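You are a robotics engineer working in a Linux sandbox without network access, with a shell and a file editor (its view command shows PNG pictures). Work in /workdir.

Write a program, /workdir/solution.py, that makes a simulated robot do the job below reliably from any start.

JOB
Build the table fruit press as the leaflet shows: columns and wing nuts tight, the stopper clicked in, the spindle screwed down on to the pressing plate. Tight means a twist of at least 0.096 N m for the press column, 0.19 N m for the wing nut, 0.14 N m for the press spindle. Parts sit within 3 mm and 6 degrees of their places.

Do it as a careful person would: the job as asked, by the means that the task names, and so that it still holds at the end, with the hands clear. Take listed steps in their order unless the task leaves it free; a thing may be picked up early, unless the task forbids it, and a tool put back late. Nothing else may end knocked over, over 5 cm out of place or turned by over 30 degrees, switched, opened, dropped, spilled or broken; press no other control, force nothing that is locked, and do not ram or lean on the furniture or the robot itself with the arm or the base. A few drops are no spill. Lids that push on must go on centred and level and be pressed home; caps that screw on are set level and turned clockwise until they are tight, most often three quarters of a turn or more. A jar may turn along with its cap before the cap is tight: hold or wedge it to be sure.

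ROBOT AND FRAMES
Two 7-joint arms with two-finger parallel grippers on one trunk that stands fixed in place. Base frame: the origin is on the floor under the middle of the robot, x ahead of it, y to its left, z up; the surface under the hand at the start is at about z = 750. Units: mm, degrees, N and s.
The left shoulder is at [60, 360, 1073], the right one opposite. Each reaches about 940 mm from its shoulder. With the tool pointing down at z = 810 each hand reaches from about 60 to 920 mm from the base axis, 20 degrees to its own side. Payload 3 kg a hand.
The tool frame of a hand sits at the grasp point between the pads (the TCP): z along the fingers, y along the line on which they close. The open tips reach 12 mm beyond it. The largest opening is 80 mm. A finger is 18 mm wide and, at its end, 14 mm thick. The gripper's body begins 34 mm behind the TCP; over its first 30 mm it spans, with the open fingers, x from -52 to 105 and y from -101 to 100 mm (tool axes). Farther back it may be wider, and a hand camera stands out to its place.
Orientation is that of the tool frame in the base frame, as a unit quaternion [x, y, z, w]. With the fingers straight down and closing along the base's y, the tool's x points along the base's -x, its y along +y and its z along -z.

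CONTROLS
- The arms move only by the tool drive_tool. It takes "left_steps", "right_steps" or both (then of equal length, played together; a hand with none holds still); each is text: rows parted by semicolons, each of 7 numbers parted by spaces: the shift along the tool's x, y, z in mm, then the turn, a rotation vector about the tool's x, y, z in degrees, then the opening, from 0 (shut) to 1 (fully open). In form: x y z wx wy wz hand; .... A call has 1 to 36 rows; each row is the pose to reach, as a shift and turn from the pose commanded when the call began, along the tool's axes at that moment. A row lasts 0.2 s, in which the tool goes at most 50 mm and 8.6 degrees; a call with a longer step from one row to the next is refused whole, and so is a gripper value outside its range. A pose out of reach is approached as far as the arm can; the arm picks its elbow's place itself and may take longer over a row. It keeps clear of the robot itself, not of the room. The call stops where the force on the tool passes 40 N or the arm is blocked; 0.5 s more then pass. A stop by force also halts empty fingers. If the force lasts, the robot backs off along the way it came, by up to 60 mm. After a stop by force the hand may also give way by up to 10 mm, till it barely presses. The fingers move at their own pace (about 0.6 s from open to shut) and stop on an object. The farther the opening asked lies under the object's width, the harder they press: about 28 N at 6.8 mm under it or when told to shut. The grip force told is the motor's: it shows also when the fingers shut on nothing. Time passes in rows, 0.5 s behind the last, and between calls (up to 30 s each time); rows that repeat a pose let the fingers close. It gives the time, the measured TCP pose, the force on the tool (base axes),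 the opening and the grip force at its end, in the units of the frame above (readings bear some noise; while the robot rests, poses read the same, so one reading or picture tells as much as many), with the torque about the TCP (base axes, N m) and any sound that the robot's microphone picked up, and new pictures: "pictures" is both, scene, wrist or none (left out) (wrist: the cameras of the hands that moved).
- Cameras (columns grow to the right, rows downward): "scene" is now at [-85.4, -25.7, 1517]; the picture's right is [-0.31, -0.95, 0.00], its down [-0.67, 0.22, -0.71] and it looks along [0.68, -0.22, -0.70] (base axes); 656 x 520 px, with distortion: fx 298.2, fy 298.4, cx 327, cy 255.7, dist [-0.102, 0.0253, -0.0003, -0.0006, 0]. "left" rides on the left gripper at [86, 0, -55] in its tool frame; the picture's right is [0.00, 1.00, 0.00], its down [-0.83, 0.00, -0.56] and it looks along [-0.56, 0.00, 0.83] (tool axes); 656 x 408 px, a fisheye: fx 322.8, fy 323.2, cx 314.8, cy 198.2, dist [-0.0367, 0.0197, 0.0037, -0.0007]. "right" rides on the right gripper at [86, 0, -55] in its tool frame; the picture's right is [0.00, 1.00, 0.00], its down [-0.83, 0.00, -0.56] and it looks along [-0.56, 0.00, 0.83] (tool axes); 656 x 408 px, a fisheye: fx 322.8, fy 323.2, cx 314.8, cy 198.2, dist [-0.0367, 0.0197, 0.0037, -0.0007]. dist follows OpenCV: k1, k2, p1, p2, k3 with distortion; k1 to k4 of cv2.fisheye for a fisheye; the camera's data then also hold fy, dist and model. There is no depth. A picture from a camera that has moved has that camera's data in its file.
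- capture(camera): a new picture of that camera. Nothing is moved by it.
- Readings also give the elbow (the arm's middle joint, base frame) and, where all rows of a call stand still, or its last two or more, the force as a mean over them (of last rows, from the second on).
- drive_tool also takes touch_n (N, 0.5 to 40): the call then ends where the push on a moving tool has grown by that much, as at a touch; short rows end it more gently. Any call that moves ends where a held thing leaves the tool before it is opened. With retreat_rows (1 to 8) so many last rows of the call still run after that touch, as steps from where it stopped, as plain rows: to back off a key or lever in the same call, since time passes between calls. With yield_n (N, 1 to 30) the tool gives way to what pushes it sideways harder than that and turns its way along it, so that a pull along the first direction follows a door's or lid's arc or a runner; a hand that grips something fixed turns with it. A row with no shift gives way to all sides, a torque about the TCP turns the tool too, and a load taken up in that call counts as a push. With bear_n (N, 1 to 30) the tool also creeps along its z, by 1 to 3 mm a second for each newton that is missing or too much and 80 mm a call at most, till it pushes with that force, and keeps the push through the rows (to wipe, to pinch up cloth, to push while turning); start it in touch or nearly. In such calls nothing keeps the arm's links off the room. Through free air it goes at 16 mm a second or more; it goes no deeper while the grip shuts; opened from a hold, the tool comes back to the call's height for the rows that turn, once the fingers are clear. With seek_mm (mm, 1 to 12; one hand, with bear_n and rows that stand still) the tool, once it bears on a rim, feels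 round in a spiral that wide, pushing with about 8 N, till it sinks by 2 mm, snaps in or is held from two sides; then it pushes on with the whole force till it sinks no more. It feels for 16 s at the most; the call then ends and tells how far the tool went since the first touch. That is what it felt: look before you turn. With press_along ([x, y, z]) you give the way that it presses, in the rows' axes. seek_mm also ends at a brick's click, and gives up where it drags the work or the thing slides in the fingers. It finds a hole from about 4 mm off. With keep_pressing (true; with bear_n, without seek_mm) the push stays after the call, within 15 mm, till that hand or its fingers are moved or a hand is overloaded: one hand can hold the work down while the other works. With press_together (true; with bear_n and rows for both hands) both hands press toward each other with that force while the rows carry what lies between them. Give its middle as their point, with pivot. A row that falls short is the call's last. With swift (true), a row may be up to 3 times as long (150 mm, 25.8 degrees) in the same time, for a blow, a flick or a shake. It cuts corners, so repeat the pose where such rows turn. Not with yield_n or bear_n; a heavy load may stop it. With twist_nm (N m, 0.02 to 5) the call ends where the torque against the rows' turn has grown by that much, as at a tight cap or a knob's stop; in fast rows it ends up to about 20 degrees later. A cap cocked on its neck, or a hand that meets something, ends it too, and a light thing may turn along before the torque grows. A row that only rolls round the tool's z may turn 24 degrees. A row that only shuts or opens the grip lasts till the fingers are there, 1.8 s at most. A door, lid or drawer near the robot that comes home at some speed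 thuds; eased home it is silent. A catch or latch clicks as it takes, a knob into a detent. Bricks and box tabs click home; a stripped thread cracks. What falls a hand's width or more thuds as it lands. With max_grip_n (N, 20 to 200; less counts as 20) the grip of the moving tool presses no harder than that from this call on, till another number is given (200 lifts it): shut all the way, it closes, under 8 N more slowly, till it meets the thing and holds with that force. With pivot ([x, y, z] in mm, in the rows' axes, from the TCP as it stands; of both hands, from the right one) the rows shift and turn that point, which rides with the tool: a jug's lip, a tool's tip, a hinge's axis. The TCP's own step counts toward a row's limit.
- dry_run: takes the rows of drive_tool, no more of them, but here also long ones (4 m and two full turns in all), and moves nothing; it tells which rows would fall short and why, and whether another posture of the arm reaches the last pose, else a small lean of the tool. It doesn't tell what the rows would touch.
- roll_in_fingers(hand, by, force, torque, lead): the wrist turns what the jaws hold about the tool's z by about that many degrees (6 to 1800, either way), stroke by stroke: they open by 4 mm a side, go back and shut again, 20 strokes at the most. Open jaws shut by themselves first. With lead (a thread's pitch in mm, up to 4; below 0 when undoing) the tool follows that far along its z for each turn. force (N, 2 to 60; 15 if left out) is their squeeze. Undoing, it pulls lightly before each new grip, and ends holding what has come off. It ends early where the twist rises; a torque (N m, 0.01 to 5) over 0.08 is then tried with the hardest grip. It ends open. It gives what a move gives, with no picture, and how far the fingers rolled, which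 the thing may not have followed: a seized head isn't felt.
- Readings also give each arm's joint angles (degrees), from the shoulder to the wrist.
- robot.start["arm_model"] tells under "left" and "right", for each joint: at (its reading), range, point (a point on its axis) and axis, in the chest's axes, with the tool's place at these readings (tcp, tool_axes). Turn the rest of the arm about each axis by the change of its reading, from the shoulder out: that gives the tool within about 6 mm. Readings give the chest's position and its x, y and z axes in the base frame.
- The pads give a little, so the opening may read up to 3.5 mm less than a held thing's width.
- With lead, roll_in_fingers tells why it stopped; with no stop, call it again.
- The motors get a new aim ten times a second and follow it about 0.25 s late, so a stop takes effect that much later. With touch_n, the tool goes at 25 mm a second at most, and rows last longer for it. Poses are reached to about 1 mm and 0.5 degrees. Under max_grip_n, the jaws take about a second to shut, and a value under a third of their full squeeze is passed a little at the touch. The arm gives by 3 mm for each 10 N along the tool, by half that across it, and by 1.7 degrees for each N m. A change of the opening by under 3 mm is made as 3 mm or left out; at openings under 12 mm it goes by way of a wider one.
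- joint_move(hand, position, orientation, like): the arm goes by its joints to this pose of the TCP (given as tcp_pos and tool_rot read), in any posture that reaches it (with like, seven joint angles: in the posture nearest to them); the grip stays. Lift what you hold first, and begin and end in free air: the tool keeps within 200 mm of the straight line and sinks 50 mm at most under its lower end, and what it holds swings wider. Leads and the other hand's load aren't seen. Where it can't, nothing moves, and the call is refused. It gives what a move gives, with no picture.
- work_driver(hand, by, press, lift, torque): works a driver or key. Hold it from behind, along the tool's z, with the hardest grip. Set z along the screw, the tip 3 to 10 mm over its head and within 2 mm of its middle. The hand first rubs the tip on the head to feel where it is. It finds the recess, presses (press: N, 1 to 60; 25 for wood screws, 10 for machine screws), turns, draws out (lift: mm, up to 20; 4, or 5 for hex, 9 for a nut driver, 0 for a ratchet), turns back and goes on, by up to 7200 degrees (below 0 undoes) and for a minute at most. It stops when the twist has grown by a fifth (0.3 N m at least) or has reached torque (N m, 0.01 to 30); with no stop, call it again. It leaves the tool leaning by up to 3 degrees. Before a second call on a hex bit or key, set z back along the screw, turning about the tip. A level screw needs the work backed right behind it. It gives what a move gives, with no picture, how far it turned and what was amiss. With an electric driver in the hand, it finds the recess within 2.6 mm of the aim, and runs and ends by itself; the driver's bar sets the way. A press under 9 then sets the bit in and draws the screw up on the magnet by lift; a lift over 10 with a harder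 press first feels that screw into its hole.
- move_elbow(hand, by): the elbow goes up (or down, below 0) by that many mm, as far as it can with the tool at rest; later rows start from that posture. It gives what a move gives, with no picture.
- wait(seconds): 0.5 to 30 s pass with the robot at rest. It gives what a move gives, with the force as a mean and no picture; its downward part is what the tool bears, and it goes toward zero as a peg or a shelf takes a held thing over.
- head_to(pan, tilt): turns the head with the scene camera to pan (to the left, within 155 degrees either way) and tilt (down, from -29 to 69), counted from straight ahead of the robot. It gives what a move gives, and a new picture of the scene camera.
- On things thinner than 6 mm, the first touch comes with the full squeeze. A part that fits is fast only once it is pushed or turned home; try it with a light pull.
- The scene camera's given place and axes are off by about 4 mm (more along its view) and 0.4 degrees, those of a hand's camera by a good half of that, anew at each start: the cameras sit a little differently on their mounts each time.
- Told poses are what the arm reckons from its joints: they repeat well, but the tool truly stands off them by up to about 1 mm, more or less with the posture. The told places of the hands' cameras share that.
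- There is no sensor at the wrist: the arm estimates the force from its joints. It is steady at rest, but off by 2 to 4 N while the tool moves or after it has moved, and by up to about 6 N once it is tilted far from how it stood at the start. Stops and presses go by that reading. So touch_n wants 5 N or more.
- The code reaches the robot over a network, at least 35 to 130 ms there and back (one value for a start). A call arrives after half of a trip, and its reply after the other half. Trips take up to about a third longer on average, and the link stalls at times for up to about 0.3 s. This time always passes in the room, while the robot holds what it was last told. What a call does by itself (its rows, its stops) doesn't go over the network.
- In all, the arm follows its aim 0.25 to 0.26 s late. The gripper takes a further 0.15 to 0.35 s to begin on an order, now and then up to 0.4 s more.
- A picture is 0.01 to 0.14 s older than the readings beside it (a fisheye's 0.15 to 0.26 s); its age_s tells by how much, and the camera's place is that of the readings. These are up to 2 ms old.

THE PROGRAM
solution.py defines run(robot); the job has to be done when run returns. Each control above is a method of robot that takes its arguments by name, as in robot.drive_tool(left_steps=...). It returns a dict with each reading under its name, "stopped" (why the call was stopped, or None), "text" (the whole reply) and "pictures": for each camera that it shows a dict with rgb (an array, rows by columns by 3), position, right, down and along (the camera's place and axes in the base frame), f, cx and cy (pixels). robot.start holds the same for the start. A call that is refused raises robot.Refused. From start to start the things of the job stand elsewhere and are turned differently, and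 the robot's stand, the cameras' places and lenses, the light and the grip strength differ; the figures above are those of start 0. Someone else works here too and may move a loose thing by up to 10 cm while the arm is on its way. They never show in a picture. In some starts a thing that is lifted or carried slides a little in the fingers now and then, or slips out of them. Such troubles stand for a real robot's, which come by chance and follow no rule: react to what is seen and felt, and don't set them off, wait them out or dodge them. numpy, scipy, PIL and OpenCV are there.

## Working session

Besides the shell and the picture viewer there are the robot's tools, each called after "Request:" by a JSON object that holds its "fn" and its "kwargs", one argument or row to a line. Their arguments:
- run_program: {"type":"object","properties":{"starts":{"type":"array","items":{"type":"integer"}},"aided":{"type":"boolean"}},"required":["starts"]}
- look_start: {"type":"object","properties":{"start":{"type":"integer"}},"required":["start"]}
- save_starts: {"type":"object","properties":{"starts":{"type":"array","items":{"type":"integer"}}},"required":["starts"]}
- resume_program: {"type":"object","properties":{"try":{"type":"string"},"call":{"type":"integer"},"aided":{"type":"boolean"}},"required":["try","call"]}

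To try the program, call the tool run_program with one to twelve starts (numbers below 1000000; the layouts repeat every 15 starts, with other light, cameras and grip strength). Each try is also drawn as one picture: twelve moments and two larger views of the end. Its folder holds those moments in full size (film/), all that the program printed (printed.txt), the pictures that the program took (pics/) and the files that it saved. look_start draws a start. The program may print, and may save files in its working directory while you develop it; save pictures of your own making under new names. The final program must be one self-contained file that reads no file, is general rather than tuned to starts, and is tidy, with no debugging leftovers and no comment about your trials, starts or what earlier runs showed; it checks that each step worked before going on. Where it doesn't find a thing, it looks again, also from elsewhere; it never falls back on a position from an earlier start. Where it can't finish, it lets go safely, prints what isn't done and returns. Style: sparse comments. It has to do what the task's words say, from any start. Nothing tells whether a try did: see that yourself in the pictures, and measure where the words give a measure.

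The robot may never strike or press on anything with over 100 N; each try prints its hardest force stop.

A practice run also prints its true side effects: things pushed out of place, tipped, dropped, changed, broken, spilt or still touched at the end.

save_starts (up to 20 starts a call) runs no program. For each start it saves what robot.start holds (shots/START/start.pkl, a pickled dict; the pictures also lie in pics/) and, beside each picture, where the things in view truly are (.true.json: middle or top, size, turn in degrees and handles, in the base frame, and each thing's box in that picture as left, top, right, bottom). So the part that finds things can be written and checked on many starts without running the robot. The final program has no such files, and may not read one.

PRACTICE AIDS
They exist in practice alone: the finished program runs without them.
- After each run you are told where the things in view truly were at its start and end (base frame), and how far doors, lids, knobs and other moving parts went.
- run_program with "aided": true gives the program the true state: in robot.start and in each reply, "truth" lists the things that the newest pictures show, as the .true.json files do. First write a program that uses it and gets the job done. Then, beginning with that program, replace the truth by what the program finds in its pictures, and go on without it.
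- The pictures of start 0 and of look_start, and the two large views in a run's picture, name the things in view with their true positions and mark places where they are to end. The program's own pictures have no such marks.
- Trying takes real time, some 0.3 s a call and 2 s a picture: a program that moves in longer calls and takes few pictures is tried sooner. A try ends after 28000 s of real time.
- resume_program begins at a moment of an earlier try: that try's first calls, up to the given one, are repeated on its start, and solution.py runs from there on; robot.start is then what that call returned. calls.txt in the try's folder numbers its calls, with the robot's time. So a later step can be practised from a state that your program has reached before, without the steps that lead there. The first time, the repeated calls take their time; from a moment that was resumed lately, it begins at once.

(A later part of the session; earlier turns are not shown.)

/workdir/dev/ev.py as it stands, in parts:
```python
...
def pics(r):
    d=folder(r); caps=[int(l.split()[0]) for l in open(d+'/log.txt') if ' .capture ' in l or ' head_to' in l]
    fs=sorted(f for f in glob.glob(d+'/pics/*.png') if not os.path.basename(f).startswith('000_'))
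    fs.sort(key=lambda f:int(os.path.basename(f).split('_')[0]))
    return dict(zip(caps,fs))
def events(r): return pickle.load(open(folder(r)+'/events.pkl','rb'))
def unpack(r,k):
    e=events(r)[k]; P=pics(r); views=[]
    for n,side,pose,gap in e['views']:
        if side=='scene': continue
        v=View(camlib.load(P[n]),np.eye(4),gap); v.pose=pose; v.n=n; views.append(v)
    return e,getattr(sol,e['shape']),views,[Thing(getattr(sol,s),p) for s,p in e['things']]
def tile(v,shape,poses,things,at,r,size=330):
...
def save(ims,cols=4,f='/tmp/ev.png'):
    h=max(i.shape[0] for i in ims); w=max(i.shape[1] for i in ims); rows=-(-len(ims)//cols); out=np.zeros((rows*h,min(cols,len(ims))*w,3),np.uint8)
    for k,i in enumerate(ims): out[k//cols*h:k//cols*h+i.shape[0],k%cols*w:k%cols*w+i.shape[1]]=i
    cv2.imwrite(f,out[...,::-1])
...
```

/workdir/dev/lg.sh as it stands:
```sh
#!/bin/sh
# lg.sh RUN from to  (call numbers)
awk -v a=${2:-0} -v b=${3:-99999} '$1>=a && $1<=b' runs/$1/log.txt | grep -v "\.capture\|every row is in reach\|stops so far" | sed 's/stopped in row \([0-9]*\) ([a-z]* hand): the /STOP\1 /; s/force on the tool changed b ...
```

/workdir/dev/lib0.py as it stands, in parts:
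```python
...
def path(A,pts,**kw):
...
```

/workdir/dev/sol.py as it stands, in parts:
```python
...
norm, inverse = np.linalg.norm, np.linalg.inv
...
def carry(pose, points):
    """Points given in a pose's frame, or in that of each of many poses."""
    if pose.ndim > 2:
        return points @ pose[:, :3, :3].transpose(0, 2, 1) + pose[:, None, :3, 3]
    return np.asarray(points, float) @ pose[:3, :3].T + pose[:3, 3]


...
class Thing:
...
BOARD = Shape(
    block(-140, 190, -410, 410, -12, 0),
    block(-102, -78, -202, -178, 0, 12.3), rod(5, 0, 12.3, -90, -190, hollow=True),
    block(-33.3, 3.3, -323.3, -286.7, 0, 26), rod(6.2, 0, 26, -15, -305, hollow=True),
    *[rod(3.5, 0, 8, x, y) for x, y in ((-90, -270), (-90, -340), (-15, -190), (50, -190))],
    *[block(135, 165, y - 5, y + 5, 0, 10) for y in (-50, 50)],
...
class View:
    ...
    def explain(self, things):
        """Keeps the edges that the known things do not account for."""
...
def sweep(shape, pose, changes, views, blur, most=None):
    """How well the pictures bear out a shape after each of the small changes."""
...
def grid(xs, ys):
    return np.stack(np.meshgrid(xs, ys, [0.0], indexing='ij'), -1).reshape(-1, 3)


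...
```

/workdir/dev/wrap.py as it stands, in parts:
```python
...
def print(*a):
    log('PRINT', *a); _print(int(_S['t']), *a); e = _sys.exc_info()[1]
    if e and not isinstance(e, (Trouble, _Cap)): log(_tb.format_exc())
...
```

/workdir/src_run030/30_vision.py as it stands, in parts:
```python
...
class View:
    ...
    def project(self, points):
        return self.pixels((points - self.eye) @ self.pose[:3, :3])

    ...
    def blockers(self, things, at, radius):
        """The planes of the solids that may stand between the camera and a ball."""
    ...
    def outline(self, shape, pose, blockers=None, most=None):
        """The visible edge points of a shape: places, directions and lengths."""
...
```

View /tmp/ev.png

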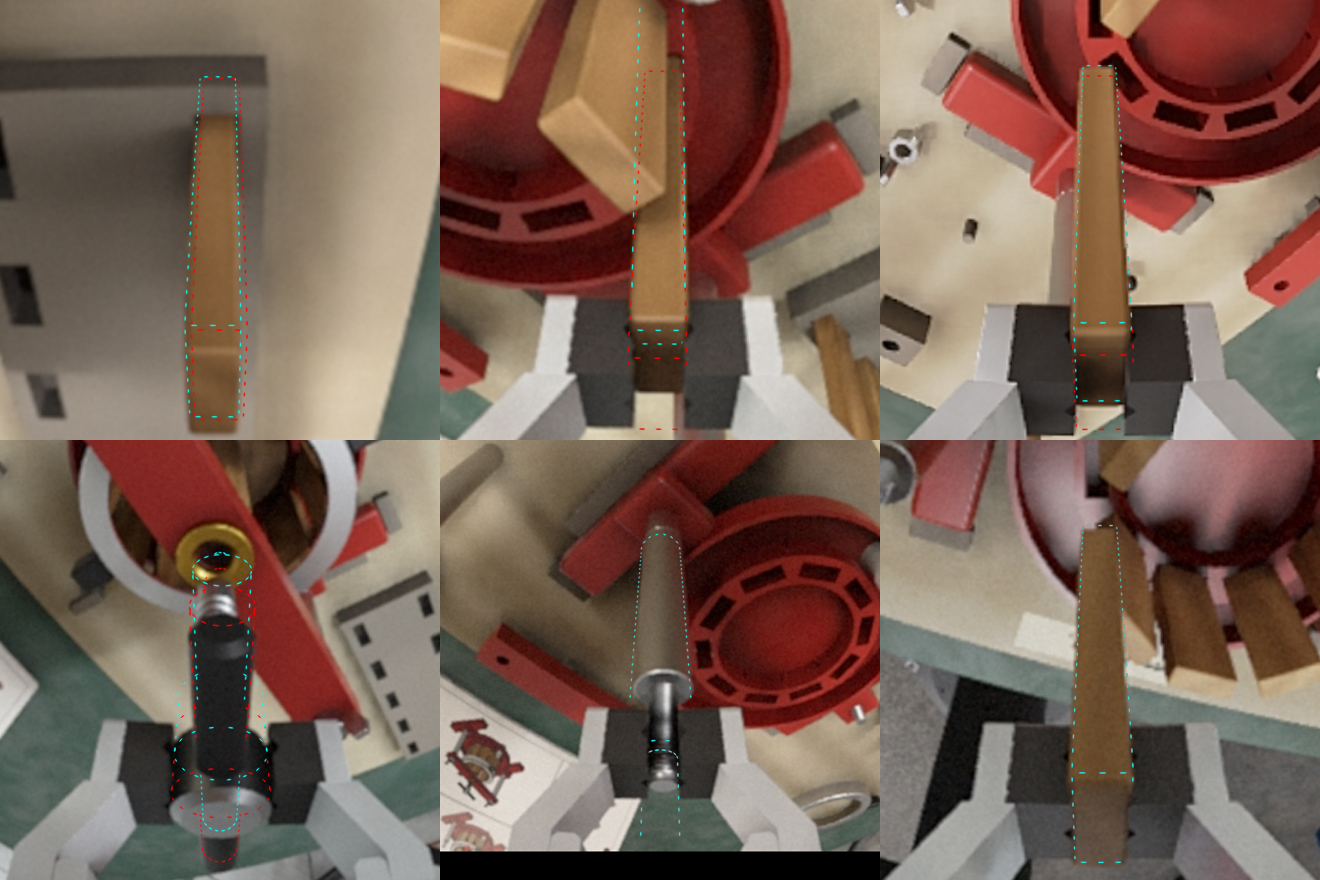

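```bash
cd /workdir; cat > dev/t54.py <<'EOF'
import sys
sys.path.insert(0,'/workdir/dev')
from ev import *
ims=[]
for a in sys.argv[1:]:
    if '_' in a: run=a; continue
    e,shape,views,things=unpack(run,int(a)); v=views[0]
    at=carry(e['p0'],shape.middle)
    board=[t for t in things if t.shape is BOARD][0]
    im=tile(v,shape,[(e['p1'],(0,255,255))],[],at,75,440)
    rp=75*323/norm(at-v.eye); s=440/2/rp; o=v.project(np.array(at,float))-rp
    P,T,L=v.outline(BOARD,board.pose,v.blockers([Thing(shape,e['p1'])],at,200))
    for p,q in zip(v.project(P-T*.4),v.project(P+T*.4)):
        cv2.line(im,tuple(((p-o)*s*16).astype(int)),tuple(((q-o)*s*16).astype(int)),(255,255,0),1,cv2.LINE_AA,4)
    ims.append(im)
save(ims,3)
EOF
python3 dev/t54.py 030_start403 81 75 69; sed -n 135,292p src/30_vision.py
```

```text
    def edges(self):
        """Edge pixels, with a bit for each direction."""
        gx, gy = self.gradients()
        xx, yy, xy = dot(gx, gx), dot(gy, gy), dot(gx, gy)
        angle = 0.5 * np.arctan2(2 * xy, xx - yy)
        size = np.sqrt((xx + yy + np.hypot(xx - yy, 2 * xy)) / 2)
        low = max(0.022, 3.2 * np.percentile(size, 35))
        thin = cv2.Canny((1000 * size * np.cos(angle)).astype(np.int16), (1000 * size * np.sin(angle)).astype(np.int16),
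                         1000 * low, 1700 * low, L2gradient=True) > 0
        bits = np.zeros(thin.shape, np.uint8)
        bits[thin] = sum((abs(wrap(np.degrees(angle[thin]) - 180 * k / BINS, 180)) < 19) << k for k in range(BINS))
        return bits

    @staticmethod
    def bin(normals):
        return np.round(np.arctan2(normals[..., 1], normals[..., 0]) * BINS / np.pi).astype(int) % BINS

    def cover(self, things, grow):
        """The pixels that the things take up."""
        mask = np.zeros(self.rgb.shape[:2], np.uint8)
        for thing in things:
            for piece in thing.shape.pieces:
                points = carry(thing.pose, piece)
                uv = self.project(points[(points - self.eye) @ self.pose[:3, 2] > -5])
                if len(uv):
                    cv2.fillConvexPoly(mask, cv2.convexHull(np.round(uv).astype(np.int32)), 1)
        return cv2.dilate(mask, np.ones((2 * grow + 1,) * 2, np.uint8)) > 0

    def explain(self, things):
        """Keeps the edges that the known things do not account for."""
        known = np.zeros((BINS, *self.rgb.shape[:2]), np.uint8)
        for thing in things:
            points, directions, _ = self.outline(thing.shape, thing.pose)
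            bins = self.bin(self.across(points, directions)[1])
            for step in np.linspace(-1.5, 1.5, 5):
                known[(bins, *self.cell(self.project(points + step * directions)))] = 1
        known = known | np.roll(known, 1, 0) | np.roll(known, -1, 0)
        self.hidden = self.cover(self.hand, 6) | self.cover([thing for thing in things if thing.shape in (LABEL, LEAFLET)], 3)
        strange = [(self.edges & 1 << k > 0) & ~self.hidden & (cv2.dilate(mask, np.ones((5, 5), np.uint8)) == 0)
                   for k, mask in enumerate(known)]
        self.gaps = np.array([cv2.convertScaleAbs(cv2.distanceTransform((~edges).view(np.uint8), cv2.DIST_L2, 3), alpha=8)
                              for edges in strange])
        self.strange, self.chance = np.any(strange, 0), {}

    def support(self, uv, normals, blur):
        """How much nearer pixels are to an unexplained edge of their direction than chance has it."""
        blur = 1.4 ** max(0, round(np.log(blur) / np.log(1.4)))
        near = np.round(100 * np.exp(-0.5 * (np.arange(256) / 8 / blur) ** 2)).astype(np.int8)
        if blur not in self.chance:
            mean = np.mean([cv2.LUT(gaps, near) for gaps in self.gaps], 0, np.float32)
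            self.chance[blur] = cv2.GaussianBlur(mean, (0, 0), 3 + blur).astype(np.int8)
        cells = self.cell(uv)
        return (near[self.gaps[(self.bin(normals), *cells)]] - self.chance[blur][cells]) / 100

    def still_shows(self, thing, others):
        """Whether most of a thing's visible edges have an edge in the picture close by, best an unexplained one."""
        self.explain(others)
        blockers = self.blockers(others, thing.middle, thing.shape.radius)
        points, directions, lengths = self.outline(thing.shape, thing.pose, blockers, 300)
        uv, normals, scale = self.across(points, directions)
        gaps = self.gaps[(self.bin(normals), *self.cell(uv))] / 8 * norm(points - self.eye, axis=1) / self.focal[0]
        clear = np.minimum(4 * self.trace(uv, normals, 3)[1], 1) if len(uv) else 0
        return ((gaps < 2) + clear - 1.05) @ (lengths * scale * ~self.hidden[self.cell(uv)]) > -10


def fit(shape, pose, views, things, spread, pivot=None, reaches=(6, 4, 3, 2, 2), lens_spread=None, most=300):
    """Moves a shape till its edges lie on those in the pictures.

    `spread` is how far it may be off, in mm and degrees about the axes of `pivot`. With `lens_spread`
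    the views' common mounting error is found along with it.
    """
    pivot = frame(carry(pose, shape.middle)) if pivot is None else pivot
    prior = 1 / np.maximum(np.r_[spread, np.zeros(6) if lens_spread is None else lens_spread], 1e-4) ** 2
    blockers = [view.blockers(things, carry(pose, shape.middle), shape.radius + 5) for view in views]
    change = np.zeros(12)
    if lens_spread is not None:
        lens = inverse(views[0].told) @ views[0].pose
        change[6:] = [*lens[:3, 3], *rotvec(lens[:3, :3])]
    found = pose
    for reach in reaches:
        slopes, offsets, weights = [np.zeros((0, 12))], [[]], [[]]
        outlines = [(view, 1, view.outline(shape, found, planes, most)) for view, planes in zip(views, blockers)]
        if lens_spread is not None:
            outlines += [(view, 0, view.outline(PAD, view.told @ inverse(LENS) @ finger))
                         for view in views for finger in fingers(view.gap)]
        for view, free, (points, directions, lengths) in outlines:
            if not len(points):
                continue
            uv, normals, scale = view.across(points, directions)
            offset, clear = view.trace(uv, normals, reach)
            pull = np.stack([((view.project(points + 0.1 * axis) - uv) * normals).sum(1) * 10 for axis in np.eye(3)], 1)
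            parts = []
            for sign, about in ((free, pivot @ frame(change[:3])), (-1, view.pose)):
                parts += [sign * pull @ about[:3, :3],
                          sign * np.radians(np.cross(points - about[:3, 3], pull)) @ about[:3, :3]]
            slopes.append(np.hstack(parts))
            offsets.append(offset)
            weights.append(clear * np.minimum(lengths * scale / 5, 1) * (1 if free else 10))
        slopes, offsets, weights = map(np.concatenate, (slopes, offsets, weights))
        step = np.zeros(12)
        for _ in range(5):
            trust = weights / (1 + ((offsets - slopes @ step) / (0.3 * reach)) ** 2) ** 2
            step = np.linalg.solve(slopes.T * trust @ slopes + np.diag(prior), slopes.T * trust @ offsets - prior * change)
        change += step
        found = pivot @ nudge(change[:6]) @ inverse(pivot) @ pose
        if lens_spread is not None:
            for view in views:
                view.pose = view.told @ nudge(change[6:])
    return found


def agreement(shape, pose, views, things):
    """The share of a shape's visible edges that the pictures confirm."""
    good = shown = 0
    for view in views:
        blockers = view.blockers(things, carry(pose, shape.middle), shape.radius)
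        points, directions, lengths = view.outline(shape, pose, blockers, 300)
        if len(points):
            uv, normals, scale = view.across(points, directions)
            good += view.support(uv, normals, 1) @ (lengths * scale)
            shown += lengths @ scale
    return good / (shown + 40)


def displaced(points, changes, about):
    """Points after each of many small changes: shifts, or shifts and turns about a point."""
    points, changes = np.float32(points.T)[:, None], np.float32(changes.T)[..., None]
    swing = np.cross(np.radians(changes[3:]), points - np.float32(about)[:, None, None], axis=0) if len(changes) > 3 else 0
    return np.moveaxis(points + changes[:3] + swing, 0, -1)


def sweep(shape, pose, changes, views, blur, most=None):
    """How well the pictures bear out a shape after each of the small changes."""
    good, shown = np.zeros(len(changes)), 40
    for view in views:
        points, directions, lengths = view.outline(shape, pose, np.zeros((0, 18, 4)), most or int(50 + shape.radius))
        if len(points):
            _, normals, scale = view.across(points, directions)
            into = inverse(view.pose)
            local = (changes.reshape(-1, 3) @ view.pose[:3, :3]).reshape(changes.shape)
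            uv = view.pixels(displaced(carry(into, points), local, carry(into @ pose, shape.middle)))
            support = view.support(uv, normals, blur * view.focal[0] / norm(points - view.eye, axis=1).mean())
            good += (support * view.inside(uv)) @ (lengths * scale)
            shown += lengths @ scale
    return good / shown


def grid(xs, ys):
    return np.stack(np.meshgrid(xs, ys, [0.0], indexing='ij'), -1).reshape(-1, 3)


def slide(shape, poses, shifts, views, blur):
    """The best of the poses, at the best of the shifts."""
    scores = np.array([sweep(shape, pose, shifts, views, blur, 250) for pose in poses])
    pose, shift = np.unravel_index(scores.argmax(), scores.shape)
    return moved(poses[pose], shifts[shift])
```

View /tmp/ev.png

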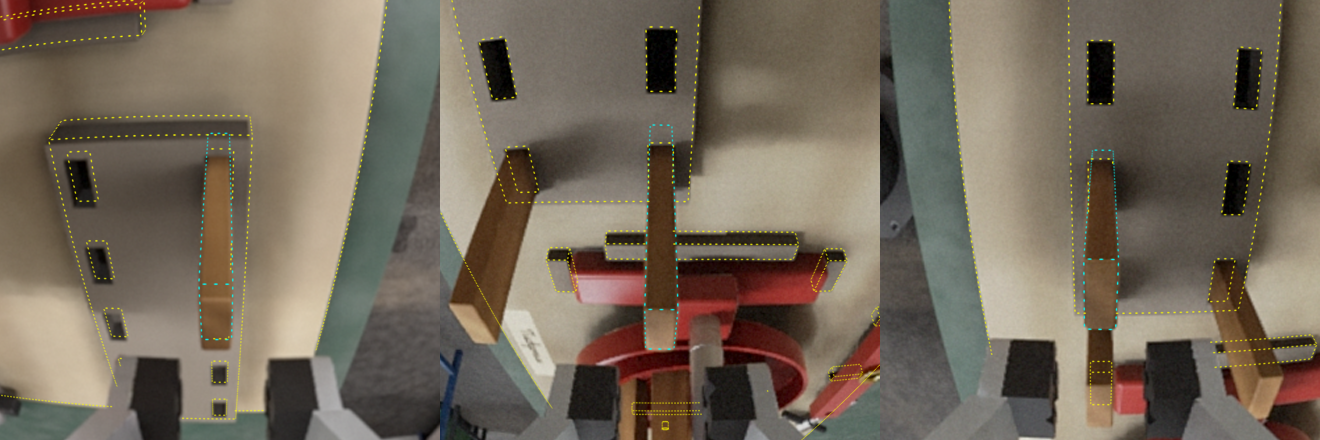

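```bash
cd /workdir; cat > dev/t55.py <<'EOF'
"""pick events: wide search against the logged fit"""
import sys
sys.path.insert(0,'/workdir/dev')
from ev import *
import ev
out=[]
for d in sorted(glob.glob('/workdir/runs/'+sys.argv[1])):
    run=os.path.basename(d)
    if not os.path.exists(d+'/events.pkl'): continue
    E=events(run); P=pics(run); ev.events=lambda r:E; ev.pics=lambda r:P
    for k,e in enumerate(E):
        if e['name']!='fit:pick': continue
        try: e,shape,views,things=ev.unpack(run,k)
        except Exception as x: continue
        v=views[0]; v.explain(things)
        sh=grid(*[np.arange(-6,6.1,0.75)]*2)
        sc=sweep(shape,e['p1'],sh,[v],0.7,250)
        near=norm(sh,axis=1)<1.2
        b=sc.argmax()
        out.append((run,k,e['shape'],len(views),norm(sh[b]),sc[b],sc[near].max()))
        if norm(sh[b])>1.6: print(run,k,e['shape'],'views',len(views),[x[1][0] for x in e['views']],sh[b][:2],'%.2f vs %.2f'%(sc[b],sc[near].max()),flush=True)
    ev.events=events; ev.pics=pics
print(len(out), np.histogram([o[4] for o in out],[0,.5,1,1.6,2.5,4,10])[0])
EOF
sed -n 36,48p dev/wrap.py | cut -c1-260; (python3 dev/t55.py '026*' > /tmp/a.txt 2>&1 & python3 dev/t55.py '030*' > /tmp/b.txt 2>&1; wait); cat /tmp/a.txt /tmp/b.txt
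```

```text
def _true(shape, pose):
    nm = _NAMES[id(shape)].lower(); c = carry(pose, shape.middle)
    ts = [t for t in _S['truth'] or [] if nm in t['name'] and norm(t['centre'] - c) < 150]
    if not ts: return ''
    t = min(ts, key=lambda t: norm(t['centre'] - c)); return '| est-true %s tilt %s' % (c - t['centre'], t['tilt'])
def _ev(tag, shape, views, things, p0, p1, score):
    _EV.append(dict(tag=tag, n=_S['n'], shape=_NAMES[id(shape)], views=[(getattr(v, 'n', 0), getattr(v, 'side', 'scene'), v.pose, v.gap) for v in views],
                    things=[(_NAMES[id(t.shape)], t.pose) for t in things], p0=p0, p1=p1, score=score))
    log('EV%d' % (len(_EV) - 1), tag, _NAMES[id(shape)], '%.2f' % score, _pp(p1), '' if p0 is None or p1 is None else 'd%s r%s' % ((p1 - p0)[:3, 3], rotvec(p1[:3, :3] @ p0[:3, :3].T)), '' if p1 is None else _true(shape, p1))
def _caller(): return [f.name for f in _tb.extract_stack() if f.name != 'w'][-2]
_view, _slid, _locate, _fit, _agree, _still, _insp = Arm.view, slid, locate, fit, agreement, View.still_shows, Job.inspect
def w(s): v = _view(s); v.n, v.side = _S['n'], s.side; return v
Arm.view = w
Traceback (most recent call last):
  File "/workdir/dev/t55.py", line 12, in <module>
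    if e['name']!='fit:pick': continue
       ~^^^^^^^^
KeyError: 'name'
Traceback (most recent call last):
  File "/workdir/dev/t55.py", line 12, in <module>
    if e['name']!='fit:pick': continue
       ~^^^^^^^^
KeyError: 'name'
```

```bash
cd /workdir; sed -i "s/e\['name'\]/e['tag']/" dev/t55.py; (python3 dev/t55.py '026*' > /tmp/a.txt 2>&1 & python3 dev/t55.py '030*' > /tmp/b.txt 2>&1; wait); cat /tmp/a.txt /tmp/b.txt
```

```text
026_start300 16 STOPPER views 3 ['r', 'r', 'r'] [-3.75  3.  ] 0.41 vs 0.32
026_start300 26 COLUMN views 1 ['r'] [0.75 1.5 ] 0.46 vs 0.44
026_start300 118 SPINDLE views 3 ['r', 'r', 'r'] [ 1.5  -2.25] 0.54 vs 0.35
026_start301 17 STOPPER views 3 ['r', 'r', 'r'] [-1.5  3. ] 0.47 vs 0.41
026_start301 88 HOOP views 3 ['l', 'l', 'l'] [-1.5   0.75] 0.18 vs 0.16
026_start301 109 NUT views 3 ['r', 'r', 'r'] [-6. -6.] 0.00 vs 0.00
026_start301 120 SPINDLE views 3 ['r', 'r', 'r'] [3.75 3.  ] 0.42 vs 0.25
026_start301 123 SPINDLE views 1 ['r'] [ 1.5  -0.75] 0.44 vs 0.42
026_start302 25 COLUMN views 1 ['r'] [0.75 1.5 ] 0.52 vs 0.50
026_start302 98 HOOP views 3 ['l', 'l', 'l'] [-1.5   2.25] 0.19 vs 0.12
026_start303 16 STOPPER views 3 ['r', 'r', 'r'] [5.25 3.75] 0.50 vs 0.41
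026_start303 62 STOPPER views 5 ['l', 'l', 'l', 'l', 'l'] [-2.25 -5.25] 0.07 vs 0.02
026_start304 121 SPINDLE views 3 ['r', 'r', 'r'] [ 0.75 -3.  ] 0.36 vs 0.21
026_start304 129 SPINDLE views 1 ['r'] [ 4.5  -2.25] 0.28 vs 0.08
026_start305 13 SPINDLE views 3 ['r', 'r', 'r'] [3.  1.5] 0.38 vs 0.25
026_start305 16 STOPPER views 3 ['r', 'r', 'r'] [ 2.25 -3.  ] 0.36 vs 0.24
026_start305 26 COLUMN views 1 ['r'] [1.5 1.5] 0.42 vs 0.41
026_start305 48 SLAT views 1 ['r'] [0.   2.25] 0.28 vs 0.26
026_start305 88 HOOP views 3 ['l', 'l', 'l'] [-0.75 -1.5 ] 0.65 vs 0.55
026_start305 107 NUT views 3 ['r', 'r', 'r'] [ 1.5  -0.75] 0.47 vs 0.46
026_start305 112 NUT views 3 ['r', 'r', 'r'] [ 2.25 -0.75] 0.32 vs 0.31
026_start305 115 NUT views 5 ['r', 'r', 'r', 'r', 'r'] [ 3.   -0.75] 0.40 vs 0.21
026_start307 18 STOPPER views 3 ['r', 'r', 'r'] [3.75 1.5 ] 0.48 vs 0.31
026_start307 33 COLUMN views 1 ['r'] [0.75 1.5 ] 0.54 vs 0.51
026_start307 93 HOOP views 3 ['l', 'l', 'l'] [-2.25  0.  ] 0.60 vs 0.55
026_start307 109 NUT views 3 ['r', 'r', 'r'] [-0.75  1.5 ] 0.44 vs 0.42
026_start307 117 NUT views 3 ['r', 'r', 'r'] [ 0.75 -1.5 ] 0.47 vs 0.46
026_start307 126 SPINDLE views 3 ['r', 'r', 'r'] [1.5  3.75] 0.50 vs 0.25
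026_start307 131 SPINDLE views 1 ['r'] [4.5 0. ] 0.24 vs 0.02
026_start307 133 SPINDLE views 3 ['r', 'r', 'r'] [0.75 1.5 ] 0.57 vs 0.53
026_start309 13 STOPPER views 3 ['r', 'r', 'r'] [-2.25  2.25] 0.35 vs 0.30
026_start309 21 COLUMN views 1 ['r'] [1.5 1.5] 0.34 vs 0.30
026_start309 111 SPINDLE views 3 ['r', 'r', 'r'] [-0.75  3.75] 0.53 vs 0.29
026_start309 116 SPINDLE views 1 ['r'] [ 2.25 -0.75] 0.54 vs 0.46
026_start311 28 COLUMN views 1 ['r'] [0.75 1.5 ] 0.54 vs 0.47
026_start311 78 SLAT views 1 ['l'] [ 0. -6.] 0.38 vs 0.37
026_start311 91 HOOP views 3 ['l', 'l', 'l'] [-1.5   0.75] 0.18 vs 0.15
026_start311 112 NUT views 3 ['r', 'r', 'r'] [2.25 0.75] 0.38 vs 0.37
026_start312 16 STOPPER views 3 ['r', 'r', 'r'] [6.   3.75] 0.52 vs 0.39
026_start312 26 COLUMN views 1 ['r'] [0.75 1.5 ] 0.50 vs 0.47
026_start312 88 HOOP views 3 ['l', 'l', 'l'] [-2.25 -5.25] 0.04 vs 0.02
026_start313 24 COLUMN views 1 ['r'] [0.75 1.5 ] 0.53 vs 0.49
026_start313 70 SLAT views 1 ['l'] [ 0.  -4.5] 0.34 vs 0.34
026_start313 76 SLAT views 1 ['l'] [ 0.   -5.25] 0.36 vs 0.33
026_start314 20 STOPPER views 3 ['r', 'r', 'r'] [6.  4.5] 0.46 vs 0.34
026_start314 93 HOOP views 3 ['l', 'l', 'l'] [-0.75 -2.25] 0.58 vs 0.44
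026_start314 131 SPINDLE views 1 ['r'] [ 2.25 -0.75] 0.51 vs 0.43
250 [135  42  26  23   9  15]
030_start400 14 STOPPER views 3 ['l', 'r', 'r'] [ 0.   -3.75] 0.51 vs 0.40
030_start400 20 COLUMN views 1 ['r'] [2.25 2.25] 0.35 vs 0.25
030_start400 24 COLUMN views 1 ['r'] [1.5  2.25] 0.40 vs 0.37
030_start400 87 HOOP views 3 ['l', 'l', 'l'] [-0.75  1.5 ] 0.17 vs 0.15
030_start400 117 SPINDLE views 5 ['r', 'r', 'r', 'r', 'r'] [ 1.5 -1.5] 0.33 vs 0.28
030_start400 120 SPINDLE views 3 ['r', 'r', 'r'] [-0.75  3.  ] 0.47 vs 0.26
030_start401 17 NUT views 3 ['r', 'r', 'r'] [0.75 1.5 ] 0.33 vs 0.31
030_start401 97 HOOP views 3 ['l', 'l', 'l'] [-1.5   0.75] 0.19 vs 0.17
030_start402 16 STOPPER views 3 ['r', 'r', 'r'] [4.5  2.25] 0.44 vs 0.34
030_start402 85 HOOP views 3 ['l', 'l', 'l'] [2.25 0.75] 0.61 vs 0.49
030_start403 23 COLUMN views 1 ['r'] [3. 3.] 0.38 vs 0.34
030_start403 27 COLUMN views 1 ['r'] [2.25 3.75] 0.47 vs 0.41
030_start403 81 SLAT views 1 ['r'] [0.  4.5] 0.36 vs 0.29
030_start404 13 COLUMN views 1 ['r'] [1.5 1.5] 0.43 vs 0.35
030_start404 20 STOPPER views 3 ['r', 'r', 'r'] [4.5 0. ] 0.45 vs 0.36
030_start404 26 COLUMN views 1 ['r'] [1.5 1.5] 0.41 vs 0.39
030_start404 93 HOOP views 3 ['l', 'l', 'l'] [-0.75 -1.5 ] 0.60 vs 0.56
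030_start404 110 NUT views 5 ['r', 'r', 'r', 'r', 'r'] [1.5  0.75] 0.42 vs 0.38
030_start404 134 SPINDLE views 1 ['r'] [5.25 0.  ] 0.51 vs 0.27
030_start405 16 STOPPER views 3 ['r', 'r', 'r'] [3.75 4.5 ] 0.41 vs 0.33
030_start405 23 COLUMN views 1 ['r'] [1.5 1.5] 0.30 vs 0.28
030_start405 90 COLUMN views 1 ['r'] [1.5 1.5] 0.41 vs 0.40
030_start406 116 SPINDLE views 3 ['r', 'r', 'r'] [2.25 0.  ] 0.43 vs 0.34
030_start407 27 COLUMN views 1 ['r'] [0. 3.] 0.34 vs 0.29
030_start407 92 HOOP views 3 ['l', 'l', 'l'] [-1.5   0.75] 0.19 vs 0.18
030_start407 118 SPINDLE views 3 ['r', 'r', 'r'] [3. 0.] 0.49 vs 0.27
030_start407 123 SPINDLE views 1 ['r'] [2.25 2.25] 0.61 vs 0.45
030_start408 16 STOPPER views 3 ['r', 'r', 'r'] [2.25 1.5 ] 0.42 vs 0.40
030_start408 22 COLUMN views 1 ['r'] [0.   2.25] 0.36 vs 0.25
030_start408 26 COLUMN views 1 ['r'] [0.   2.25] 0.35 vs 0.27
030_start408 30 SLAT views 1 ['l'] [0. 3.] 0.21 vs 0.20
030_start408 76 SLAT views 1 ['r'] [0. 3.] 0.46 vs 0.36
030_start408 82 SLAT views 1 ['r'] [0. 3.] 0.53 vs 0.34
030_start408 109 SLAT views 1 ['r'] [5.25 2.25] 0.13 vs 0.05
030_start408 150 BAR views 1 ['r'] [0. 3.] 0.51 vs 0.30
030_start408 157 BAR views 5 ['r', 'r', 'r', 'r', 'r'] [0.   2.25] 0.37 vs 0.35
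030_start408 179 SPINDLE views 3 ['r', 'r', 'r'] [0.75 1.5 ] 0.41 vs 0.39
030_start408 182 SPINDLE views 3 ['r', 'r', 'r'] [2.25 1.5 ] 0.55 vs 0.39
030_start409 28 COLUMN views 1 ['r'] [0.75 1.5 ] 0.42 vs 0.41
030_start409 90 HOOP views 3 ['l', 'l', 'l'] [1.5  0.75] 0.63 vs 0.60
030_start409 123 SPINDLE views 3 ['r', 'r', 'r'] [-1.5   0.75] 0.39 vs 0.33
030_start409 126 SPINDLE views 3 ['r', 'r', 'r'] [-1.5  4.5] 0.53 vs 0.23
030_start409 129 SPINDLE views 1 ['r'] [1.5  0.75] 0.59 vs 0.51
030_start411 16 STOPPER views 3 ['r', 'r', 'r'] [-3.   1.5] 0.49 vs 0.45
030_start411 72 SLAT views 1 ['l'] [0.   3.75] 0.32 vs 0.31
030_start411 85 HOOP views 3 ['l', 'l', 'l'] [-0.75  1.5 ] 0.16 vs 0.14
030_start411 120 SPINDLE views 3 ['r', 'r', 'r'] [ 1.5  -0.75] 0.58 vs 0.54
030_start425 18 STOPPER views 3 ['r', 'r', 'r'] [ 1.5 -1.5] 0.38 vs 0.37
030_start425 93 HOOP views 3 ['l', 'l', 'l'] [-1.5 -1.5] 0.61 vs 0.54
253 [146  35  23  25  15   9]
```

```bash
cd /workdir; for s in 401 406 408 400 425; do echo == $s; cat runs/030_start$s/printed.txt; done; n=$(grep "PRINT" runs/030_start406/log.txt | head -1 | awk '{print $1}'); W=200 sh dev/lg.sh 030_start406 $((n-8)) $((n+30)) | grep -v "fit:see_load\|travel/go.*g7[0-9]\|look/travel"; grep -n "force on the tool passed\|40 N" runs/030_start406/log.txt | cut -c1-250
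```

```text
== 401
338 column: it does not sit right
1198 The press is built.
== 406
928 spindle: the fingers did not shut on it
1044 The press is built.
== 408
319 slat: it left the fingers
615 slat: it does not go in
641 slat: it is no longer where it was
952 bar: it does not sit right
1027 bar: it left the fingers
1671 The press is built.
== 400
477 slat: it left the fingers
1046 spindle: it left the fingers
1162 The press is built.
== 425
1062 spindle: it left the fingers
1208 The press is built.
 648 919.8 .r let_go/back_off n4 [634.8 -392.8 834 ] L53 Y-53 g23.9 F [3 1 -2] T0.24 q [-15, 48, 1, 84, 29, 92, 28] 
 648 919.8 real 1633 cpu 99 MB 218
 648 919.8 > advance spindle
 648 919.8 > make_ready spindle
 648 919.8 > plan spindle
 649 919.8 LEG right c0.1 [614.8 -364.7 838.1] L0 Y45 -> seat[629.5 -62.4 971.7] L0 Y75 grip[0 0 75] w19.5 short0
 649 919.8 > pick spindle
 651 923.1 .r travel/go n12 [614.3 -364.7 872.7] L0 Y45 g31.9 F [1 1 -0] T0.11 q [-8, 18, 7, 126, -4, 35, -43] 
 652 923.1 EV122 fit:pick SPINDLE 0.00 [615.3 -364.7 763.1] t0.6 y-135 d[0.6 0 0 ] r[0.4 0.5 0.1] 
 652 923.1 still True
 653 924.1 .r pick/lower_round n1 [616.3 -365.8 862.4] L1 Y45 g31.9 F [0 0 -0] T0.08 q [-8, 20, 7, 125, -4, 35, -43] 
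 654 925.9 .r lower_round/feel n6 [616.4 -365.2 837.9] L1 Y45 g31.9 F [0 2 -1] T0.16 q [-7, 23, 7, 125, -5, 32, -42] 
 655 927.0 .r pick/shut n2 [615.8 -364.7 838.5] L1 Y45 g19.4 F [0 1 -0] T0.15 q [-7, 23, 7, 125, -5, 32, -42] STOP1 force on the tool passed its limit at 40 N (the readings are from after the 
 656 928.0 .r pick/fingers n2 [616.3 -365.1 838.1] L1 Y45 g31.5 F [1 1 -1] T0.19 q [-7, 23, 7, 125, -5, 32, -42] 
 656 928.0 PRINT spindle: the fingers did not shut on it
 657 929.0 .r free_hand/fingers n2 [616.3 -365.1 838.2] L1 Y45 g31.5 F [1 1 -1] T0.18 q [-7, 23, 7, 125, -5, 32, -42] 
 658 930.4 .r free_hand/back_off n4 [616.2 -365.2 873.6] L1 Y45 g31.5 F [3 0 -0] T0.03 q [-8, 18, 7, 125, -4, 36, -43] 
 658 930.4 > advance spindle
 658 930.4 > make_ready spindle
 658 930.4 > find spindle
 660 932.5 .r travel/go n7 [568 -377.8 945.9] L0 Y15 g80.0 F [1 0 1] T-0.04 q [-7, 3, 5, 134, 0, 41, -16] 
 663 935.0 .r travel/go n8 [640.4 -407.8 945.9] L0 Y120 g80.0 F [0 -1 0] T-0.14 q [-16, 14, 11, 119, -4, 46, -121] 
 664 935.0 EV123 close_in SPINDLE 0.56 [613.5 -366.9 764 ] t0.6 y-135 
 664 935.0 > plan spindle
 665 935.0 LEG right c4.2 [614.2 -366.6 838.9] L1 Y45 -> seat[629.5 -62.4 971.7] L0 Y75 grip[0 0 75] w19.5 short0
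 665 935.0 > pick spindle
 667 938.6 .r travel/go n9 [614.3 -366.2 874 ] L1 Y46 g31.4 F [0 1 0] T0.28 q [-5, 18, 5, 126, -3, 36, -43] 
 668 938.6 EV124 fit:pick SPINDLE 0.00 [613.8 -366.8 764 ] t0.6 y-135 d[0.3 0.1 0 ] r[0 0 -0.1] 
 668 938.6 still True
 669 939.6 .r pick/lower_round n1 [614.2 -366.2 863.1] L1 Y46 g31.4 F [2 0 0] T0.08 q [-5, 19, 5, 126, -3, 34, -43] 
 670 941.4 .r lower_round/feel n6 [614.5 -366 838.3] L1 Y46 g31.4 F [0 1 -0] T0.10 q [-5, 23, 4, 125, -4, 31, -43] 
 671 942.6 .r pick/shut n2 [614.6 -366.2 838.7] L1 Y46 g19.4 F [1 0 -0] T0.13 q [-5, 23, 4, 125, -4, 31, -43] 
 672 943.7 .r transfer/pick n2 [614.4 -366.3 862.6] L1 Y46 g19.4 F [0 -1 -2] T-0.06 q [-5, 19, 5, 126, -3, 34, -43] 
 672 943.7 > put
 674 947.6 .r travel/go n16 [629.2 -62.4 1000.8] L0 Y75 g19.4 F [2 1 -1] T-0.11 q [10, 20, 18, 102, -7, 58, -42] 
 675 947.6 EV125 see_load SPINDLE 0.09 [629.4 -62.7 926 ] t0.2 y-105 d[0 0 0] r[0 0 0] 
 675 947.6 > enter
 676 948.6 .r enter/align n1 [628.6 -62.2 993.6] L0 Y75 g19.4 F [1 1 0] T-0.03 q [11, 21, 18, 102, -8, 57, -42] 
 677 950.6 .r enter/feel n7 [629.3 -63.1 972.9] L0 Y75 g19.4 F [4 1 -3] T0.05 q [11, 22, 18, 103, -8, 55, -42] STOP7 touch
 677 950.6 < enter True left 1.4
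 677 950.6 > screw spindle
 678 952.0 .r screw/stroke n4 [628.6 -61.3 972.2] L0 Y-18 g19.4 F [2 4 -1] T0.08 q [22, 22, 5, 103, -2, 54, 47] 
 679 953.9 .r screw/fingers n2 [628.7 -61.2 972.1] L0 Y-18 g32.3 F [0 0 1] T0.03 q [22, 22, 5, 103, -2, 54, 47] 
 680 956.9 .r screw/wind_back n12 [628.5 -62.4 972.4] L0 Y163 g32.3 F [-1 -3 1] T0.11 q [1, 24, 29, 103, -14, 55, -125] 
 681 960.2 .r screw/stroke n11 [630.7 -61.9 969.8] L0 Y-17 g19.4 F [9 4 2] T-0.02 q [24, 22, 3, 103, -1, 54, 46] 
 682 962.0 .r screw/fingers n2 [630.8 -61.8 969.8] L0 Y-17 g32.3 F [1 1 1] T-0.03 q [24, 22, 3, 103, -1, 54, 46] 
 683 965.0 .r screw/wind_back n12 [627.6 -62.2 970.2] L0 Y163 g32.3 F [0 0 1] T-0.06 q [2, 24, 27, 103, -13, 55, -126] 
 684 968.2 .r screw/stroke n11 [631.3 -62 967.7] L0 Y-17 g19.6 F [13 5 1] T0.06 q [25, 22, 2, 103, -1, 54, 45] 
 685 970.3 .r screw/fingers n2 [631.5 -61.9 967.8] L0 Y-17 g31.5 F [2 1 1] T0.03 q [25, 22, 2, 103, -1, 54, 45] 
 686 973.3 .r screw/wind_back n12 [628 -62.4 968.7] L0 Y163 g31.5 F [0 1 -0] T0.02 q [3, 24, 26, 104, -13, 54, -126] 
163: 111  150.5   .r click_in/bear n4 [559.8 -62.  829.9] L0 Y75 g0.4 F [0. 0. 1.] T0.13 q [4, 30, 25, 119, -22, 34, -28] stopped in row 2 (right hand): the force on the tool passed its limit at 40 N (the readings are from after the snap 
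1058: 655  927.0   .r pick/shut n2 [ 615.8 -364.7  838.5] L1 Y45 g19.4 F [ 0.  1. -0.] T0.15 q [-7, 23, 7, 125, -5, 32, -42] stopped in row 1 (right hand): the force on the tool passed its limit at 40 N (the readings are from after the  
```

```bash
cd /workdir; for d in runs/030* runs/026*; do echo -n "$(basename $d) "; grep "fit:take_stock" $d/log.txt | sed 's/.* d\[/d[/; s/  */ /g' | tr '\n' ' '; echo; done; grep -n "EV[0-4] " runs/030_start408/log.txt | cut -c1-140;  grep -n "EV[0-4] " runs/030_start403/log.txt | cut -c1-140; grep -n "def find_fingers" -A14 src/*.py
```

```text
030_start400 d[-0.2 0.4 -0. ] r[ 0. 0. -0.1]  d[-1.7 -1.1 -0.6] r[0. 0. 0.1]  
030_start401 d[-0.3 0. 0. ] r[-0. -0. 0.1]  d[0.4 0.5 0.2] r[ 0. -0. -0.1]  
030_start402 d[-0.5 0.3 -0. ] r[0. 0. 0.1]  d[ 0.9 -1.2 0.2] r[ 0. 0. -0.2]  
030_start403 d[-0.7 0. -0. ] r[0. 0. 0.1]  d[-0.5 -2. -0.7] r[ 0. 0. -0.3]  
030_start404 d[-0.1 0.3 -0. ] r[ 0. 0. -0.]  d[-0.6 -0.5 -0.6] r[-0. 0. 0.]  
030_start405 d[-0.6 -0.1 -0. ] r[-0. 0. 0.1]  d[-0.3 -1.1 0.3] r[ 0. 0. -0.1]  
030_start406 d[-0.4 0.2 -0. ] r[0. 0. 0.1]  d[ 1.5 -0.1 0.4] r[ 0. 0. -0.2]  
030_start407 d[-0.4 0.5 -0. ] r[0. 0. 0.]  d[ 0.8 -2.1 -0.4] r[ 0. 0. -0.3]  
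030_start408 d[-0.1 0.2 -0. ] r[0. 0. 0.1]  d[ 0.3 -2.8 0.1] r[-0. 0. -0.1]  
030_start409 d[-0.4 0.2 -0. ] r[ 0. -0. 0.1]  d[-0.2 -0.6 -0.6] r[ 0. 0. -0.1]  
030_start411 d[-0.3 0.3 -0. ] r[ 0. 0. -0.1]  d[ 1.6 -1. 0.6] r[ 0. -0. -0.1]  
030_start425 d[-0.5 -0.1 -0. ] r[ 0. -0. -0.]  d[0.9 0.8 0.1] r[ 0. 0. -0.]  
026_start300 d[-0.6 0.3 -0. ] r[0. 0. 0.]  d[ 0.7 -0.2 -0.3] r[ 0. 0. -0.1]  
026_start301 d[-0.5 0.5 -0. ] r[ 0. 0. -0.]  d[ 0.2 -0.7 -0.3] r[ 0. 0. -0.1]  
026_start302 d[-0.4 0.2 -0. ] r[0. 0. 0.1]  d[ 0. -0.4 0.3] r[ 0. 0. -0.]  
026_start303 d[-0.3 0.2 -0. ] r[ 0. 0. -0.]  d[ 0.7 -0.4 -0.2] r[ 0. 0. -0.]  
026_start304 d[-0.2 0.1 -0. ] r[ 0. -0. -0.]  d[ 0.5 -0.1 -0.3] r[ 0. 0. -0.1]  
026_start305 d[-0.6 0.3 -0. ] r[0. 0. 0.1]  d[-0. -1. -0.4] r[ 0. 0. -0.1]  
026_start307 d[-0.9 0.7 -0. ] r[0. 0. 0.1]  d[ 0.6 -1.5 0.4] r[0. 0. 0.]  
026_start309 d[-0.3 0.2 -0. ] r[ 0. -0. -0.1]  d[-0.6 -1.3 -0.1] r[ 0. -0. 0.]  
026_start311 d[-0.4 0.2 -0. ] r[0. 0. 0.1]  d[ 1.2 -1.5 0.3] r[-0. 0. -0.3]  
026_start312 d[-0.6 0.6 -0. ] r[ 0. 0. -0.]  d[ 0.8 -1.6 -0.3] r[-0. 0. -0.1]  
026_start313 d[-0.5 -0.1 -0. ] r[0. 0. 0.2]  d[ 0.8 -0.9 0.1] r[ 0. -0. -0.]  
026_start314 d[-0.4 0.4 -0. ] r[0. 0. 0.1]  d[-0.3 -0.4 -0.1] r[ 0. 0. -0.1]  
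2:   0    0.0 EV0 fit:measure_leaflet LEAFLET 0.00 [ 914.8 -128.7  750. ] t0.0 y4 d[-0.2  1.3 -0. ] r[-0.   0.  -2.1] 
17:  14   13.8 EV1 fit:measure_base BASE 0.00 [ 629.2 -159.1  762.5] t0.0 y0 d[ 1.2 -1.1  0.5] r[0.  0.  0.2] 
18:  14   13.8 EV2 fit:measure_base BASE 0.00 [ 629.2 -158.8  761.4] t0.0 y0 d[ 0.   0.3 -1.1] r[-0.   0.  -0.1] 
41:  35   27.2 EV3 fit:take_stock BOARD 0.00 [ 629.1 -158.7  761.4] t0.0 y0 d[-0.1  0.2 -0. ] r[0.  0.  0.1] 
59:  52   41.7 EV4 fit:take_stock BOARD 0.00 [ 629.5 -161.4  761.5] t0.0 y0 d[ 0.3 -2.8  0.1] r[-0.   0.  -0.1] 
2:   0    0.0 EV0 fit:measure_leaflet LEAFLET 0.00 [964.4  84.3 750. ] t0.0 y-4 d[-0.6 -5.7 -0. ] r[-0.  0.  2.] 
19:  16   18.6 EV1 fit:measure_base BASE 0.00 [680.2  -8.6 763.9] t0.0 y-0 d[0.2 1.4 1.9] r[ 0.  -0.  -0.4] 
20:  16   18.6 EV2 fit:measure_base BASE 0.00 [680.3  -8.7 761.7] t0.0 y0 d[ 0.1 -0.1 -2.3] r[ 0.  -0.   0.5] 
43:  37   33.1 EV3 fit:take_stock BOARD 0.00 [679.6  -8.6 761.7] t0.0 y0 d[-0.7  0.  -0. ] r[0.  0.  0.1] 
61:  54   48.3 EV4 fit:take_stock BOARD 0.00 [679.1 -10.7 760.9] t0.0 y-0 d[-0.5 -2.  -0.7] r[ 0.   0.  -0.3] 
src/30_vision.py:326:def find_fingers(views):
src/30_vision.py-327-    """Sets the views right, roughly, by where they show the black pads end."""
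src/30_vision.py-328-    side, tip = np.linspace(-5, 8, 6), np.linspace(3, 8, 4)
src/30_vision.py-329-    dark = np.r_[np.outer(side, Z) + [8.7, 8.5, 0], np.outer(tip, Y) + [8.7, 0, 7.6], np.outer(tip, Y) + [-7.4, 0, -6.3]]
src/30_vision.py-330-    light = dark + np.repeat([[0, 1.6, 0], [0, 0, 2.4], [-2.6, 0, 0]], [6, 4, 4], 0)
src/30_vision.py-331-    shifts, score = np.mgrid[-9:9.1:0.75, -9:9.1:0.75, -9:9.1:0.75].reshape(3, -1).T, 0
src/30_vision.py-332-    for view in views:
src/30_vision.py-333-        grey = np.log(view.rgb.mean(2) + 10)
src/30_vision.py-334-        for points, sign in ((light, 1), (dark, -1)):
src/30_vision.py-335-            points = points + view.gap / 2 * Y
src/30_vision.py-336-            local = carry(inverse(LENS), np.r_[points, points * [1, -1, 1]])
src/30_vision.py-337-            score = score + sign * grey[view.cell(view.pixels(local - shifts[:, None]))].sum(1)
src/30_vision.py-338-    for view in views:
src/30_vision.py-339-        view.pose = view.told @ frame(shifts[np.argmax(score)])
```

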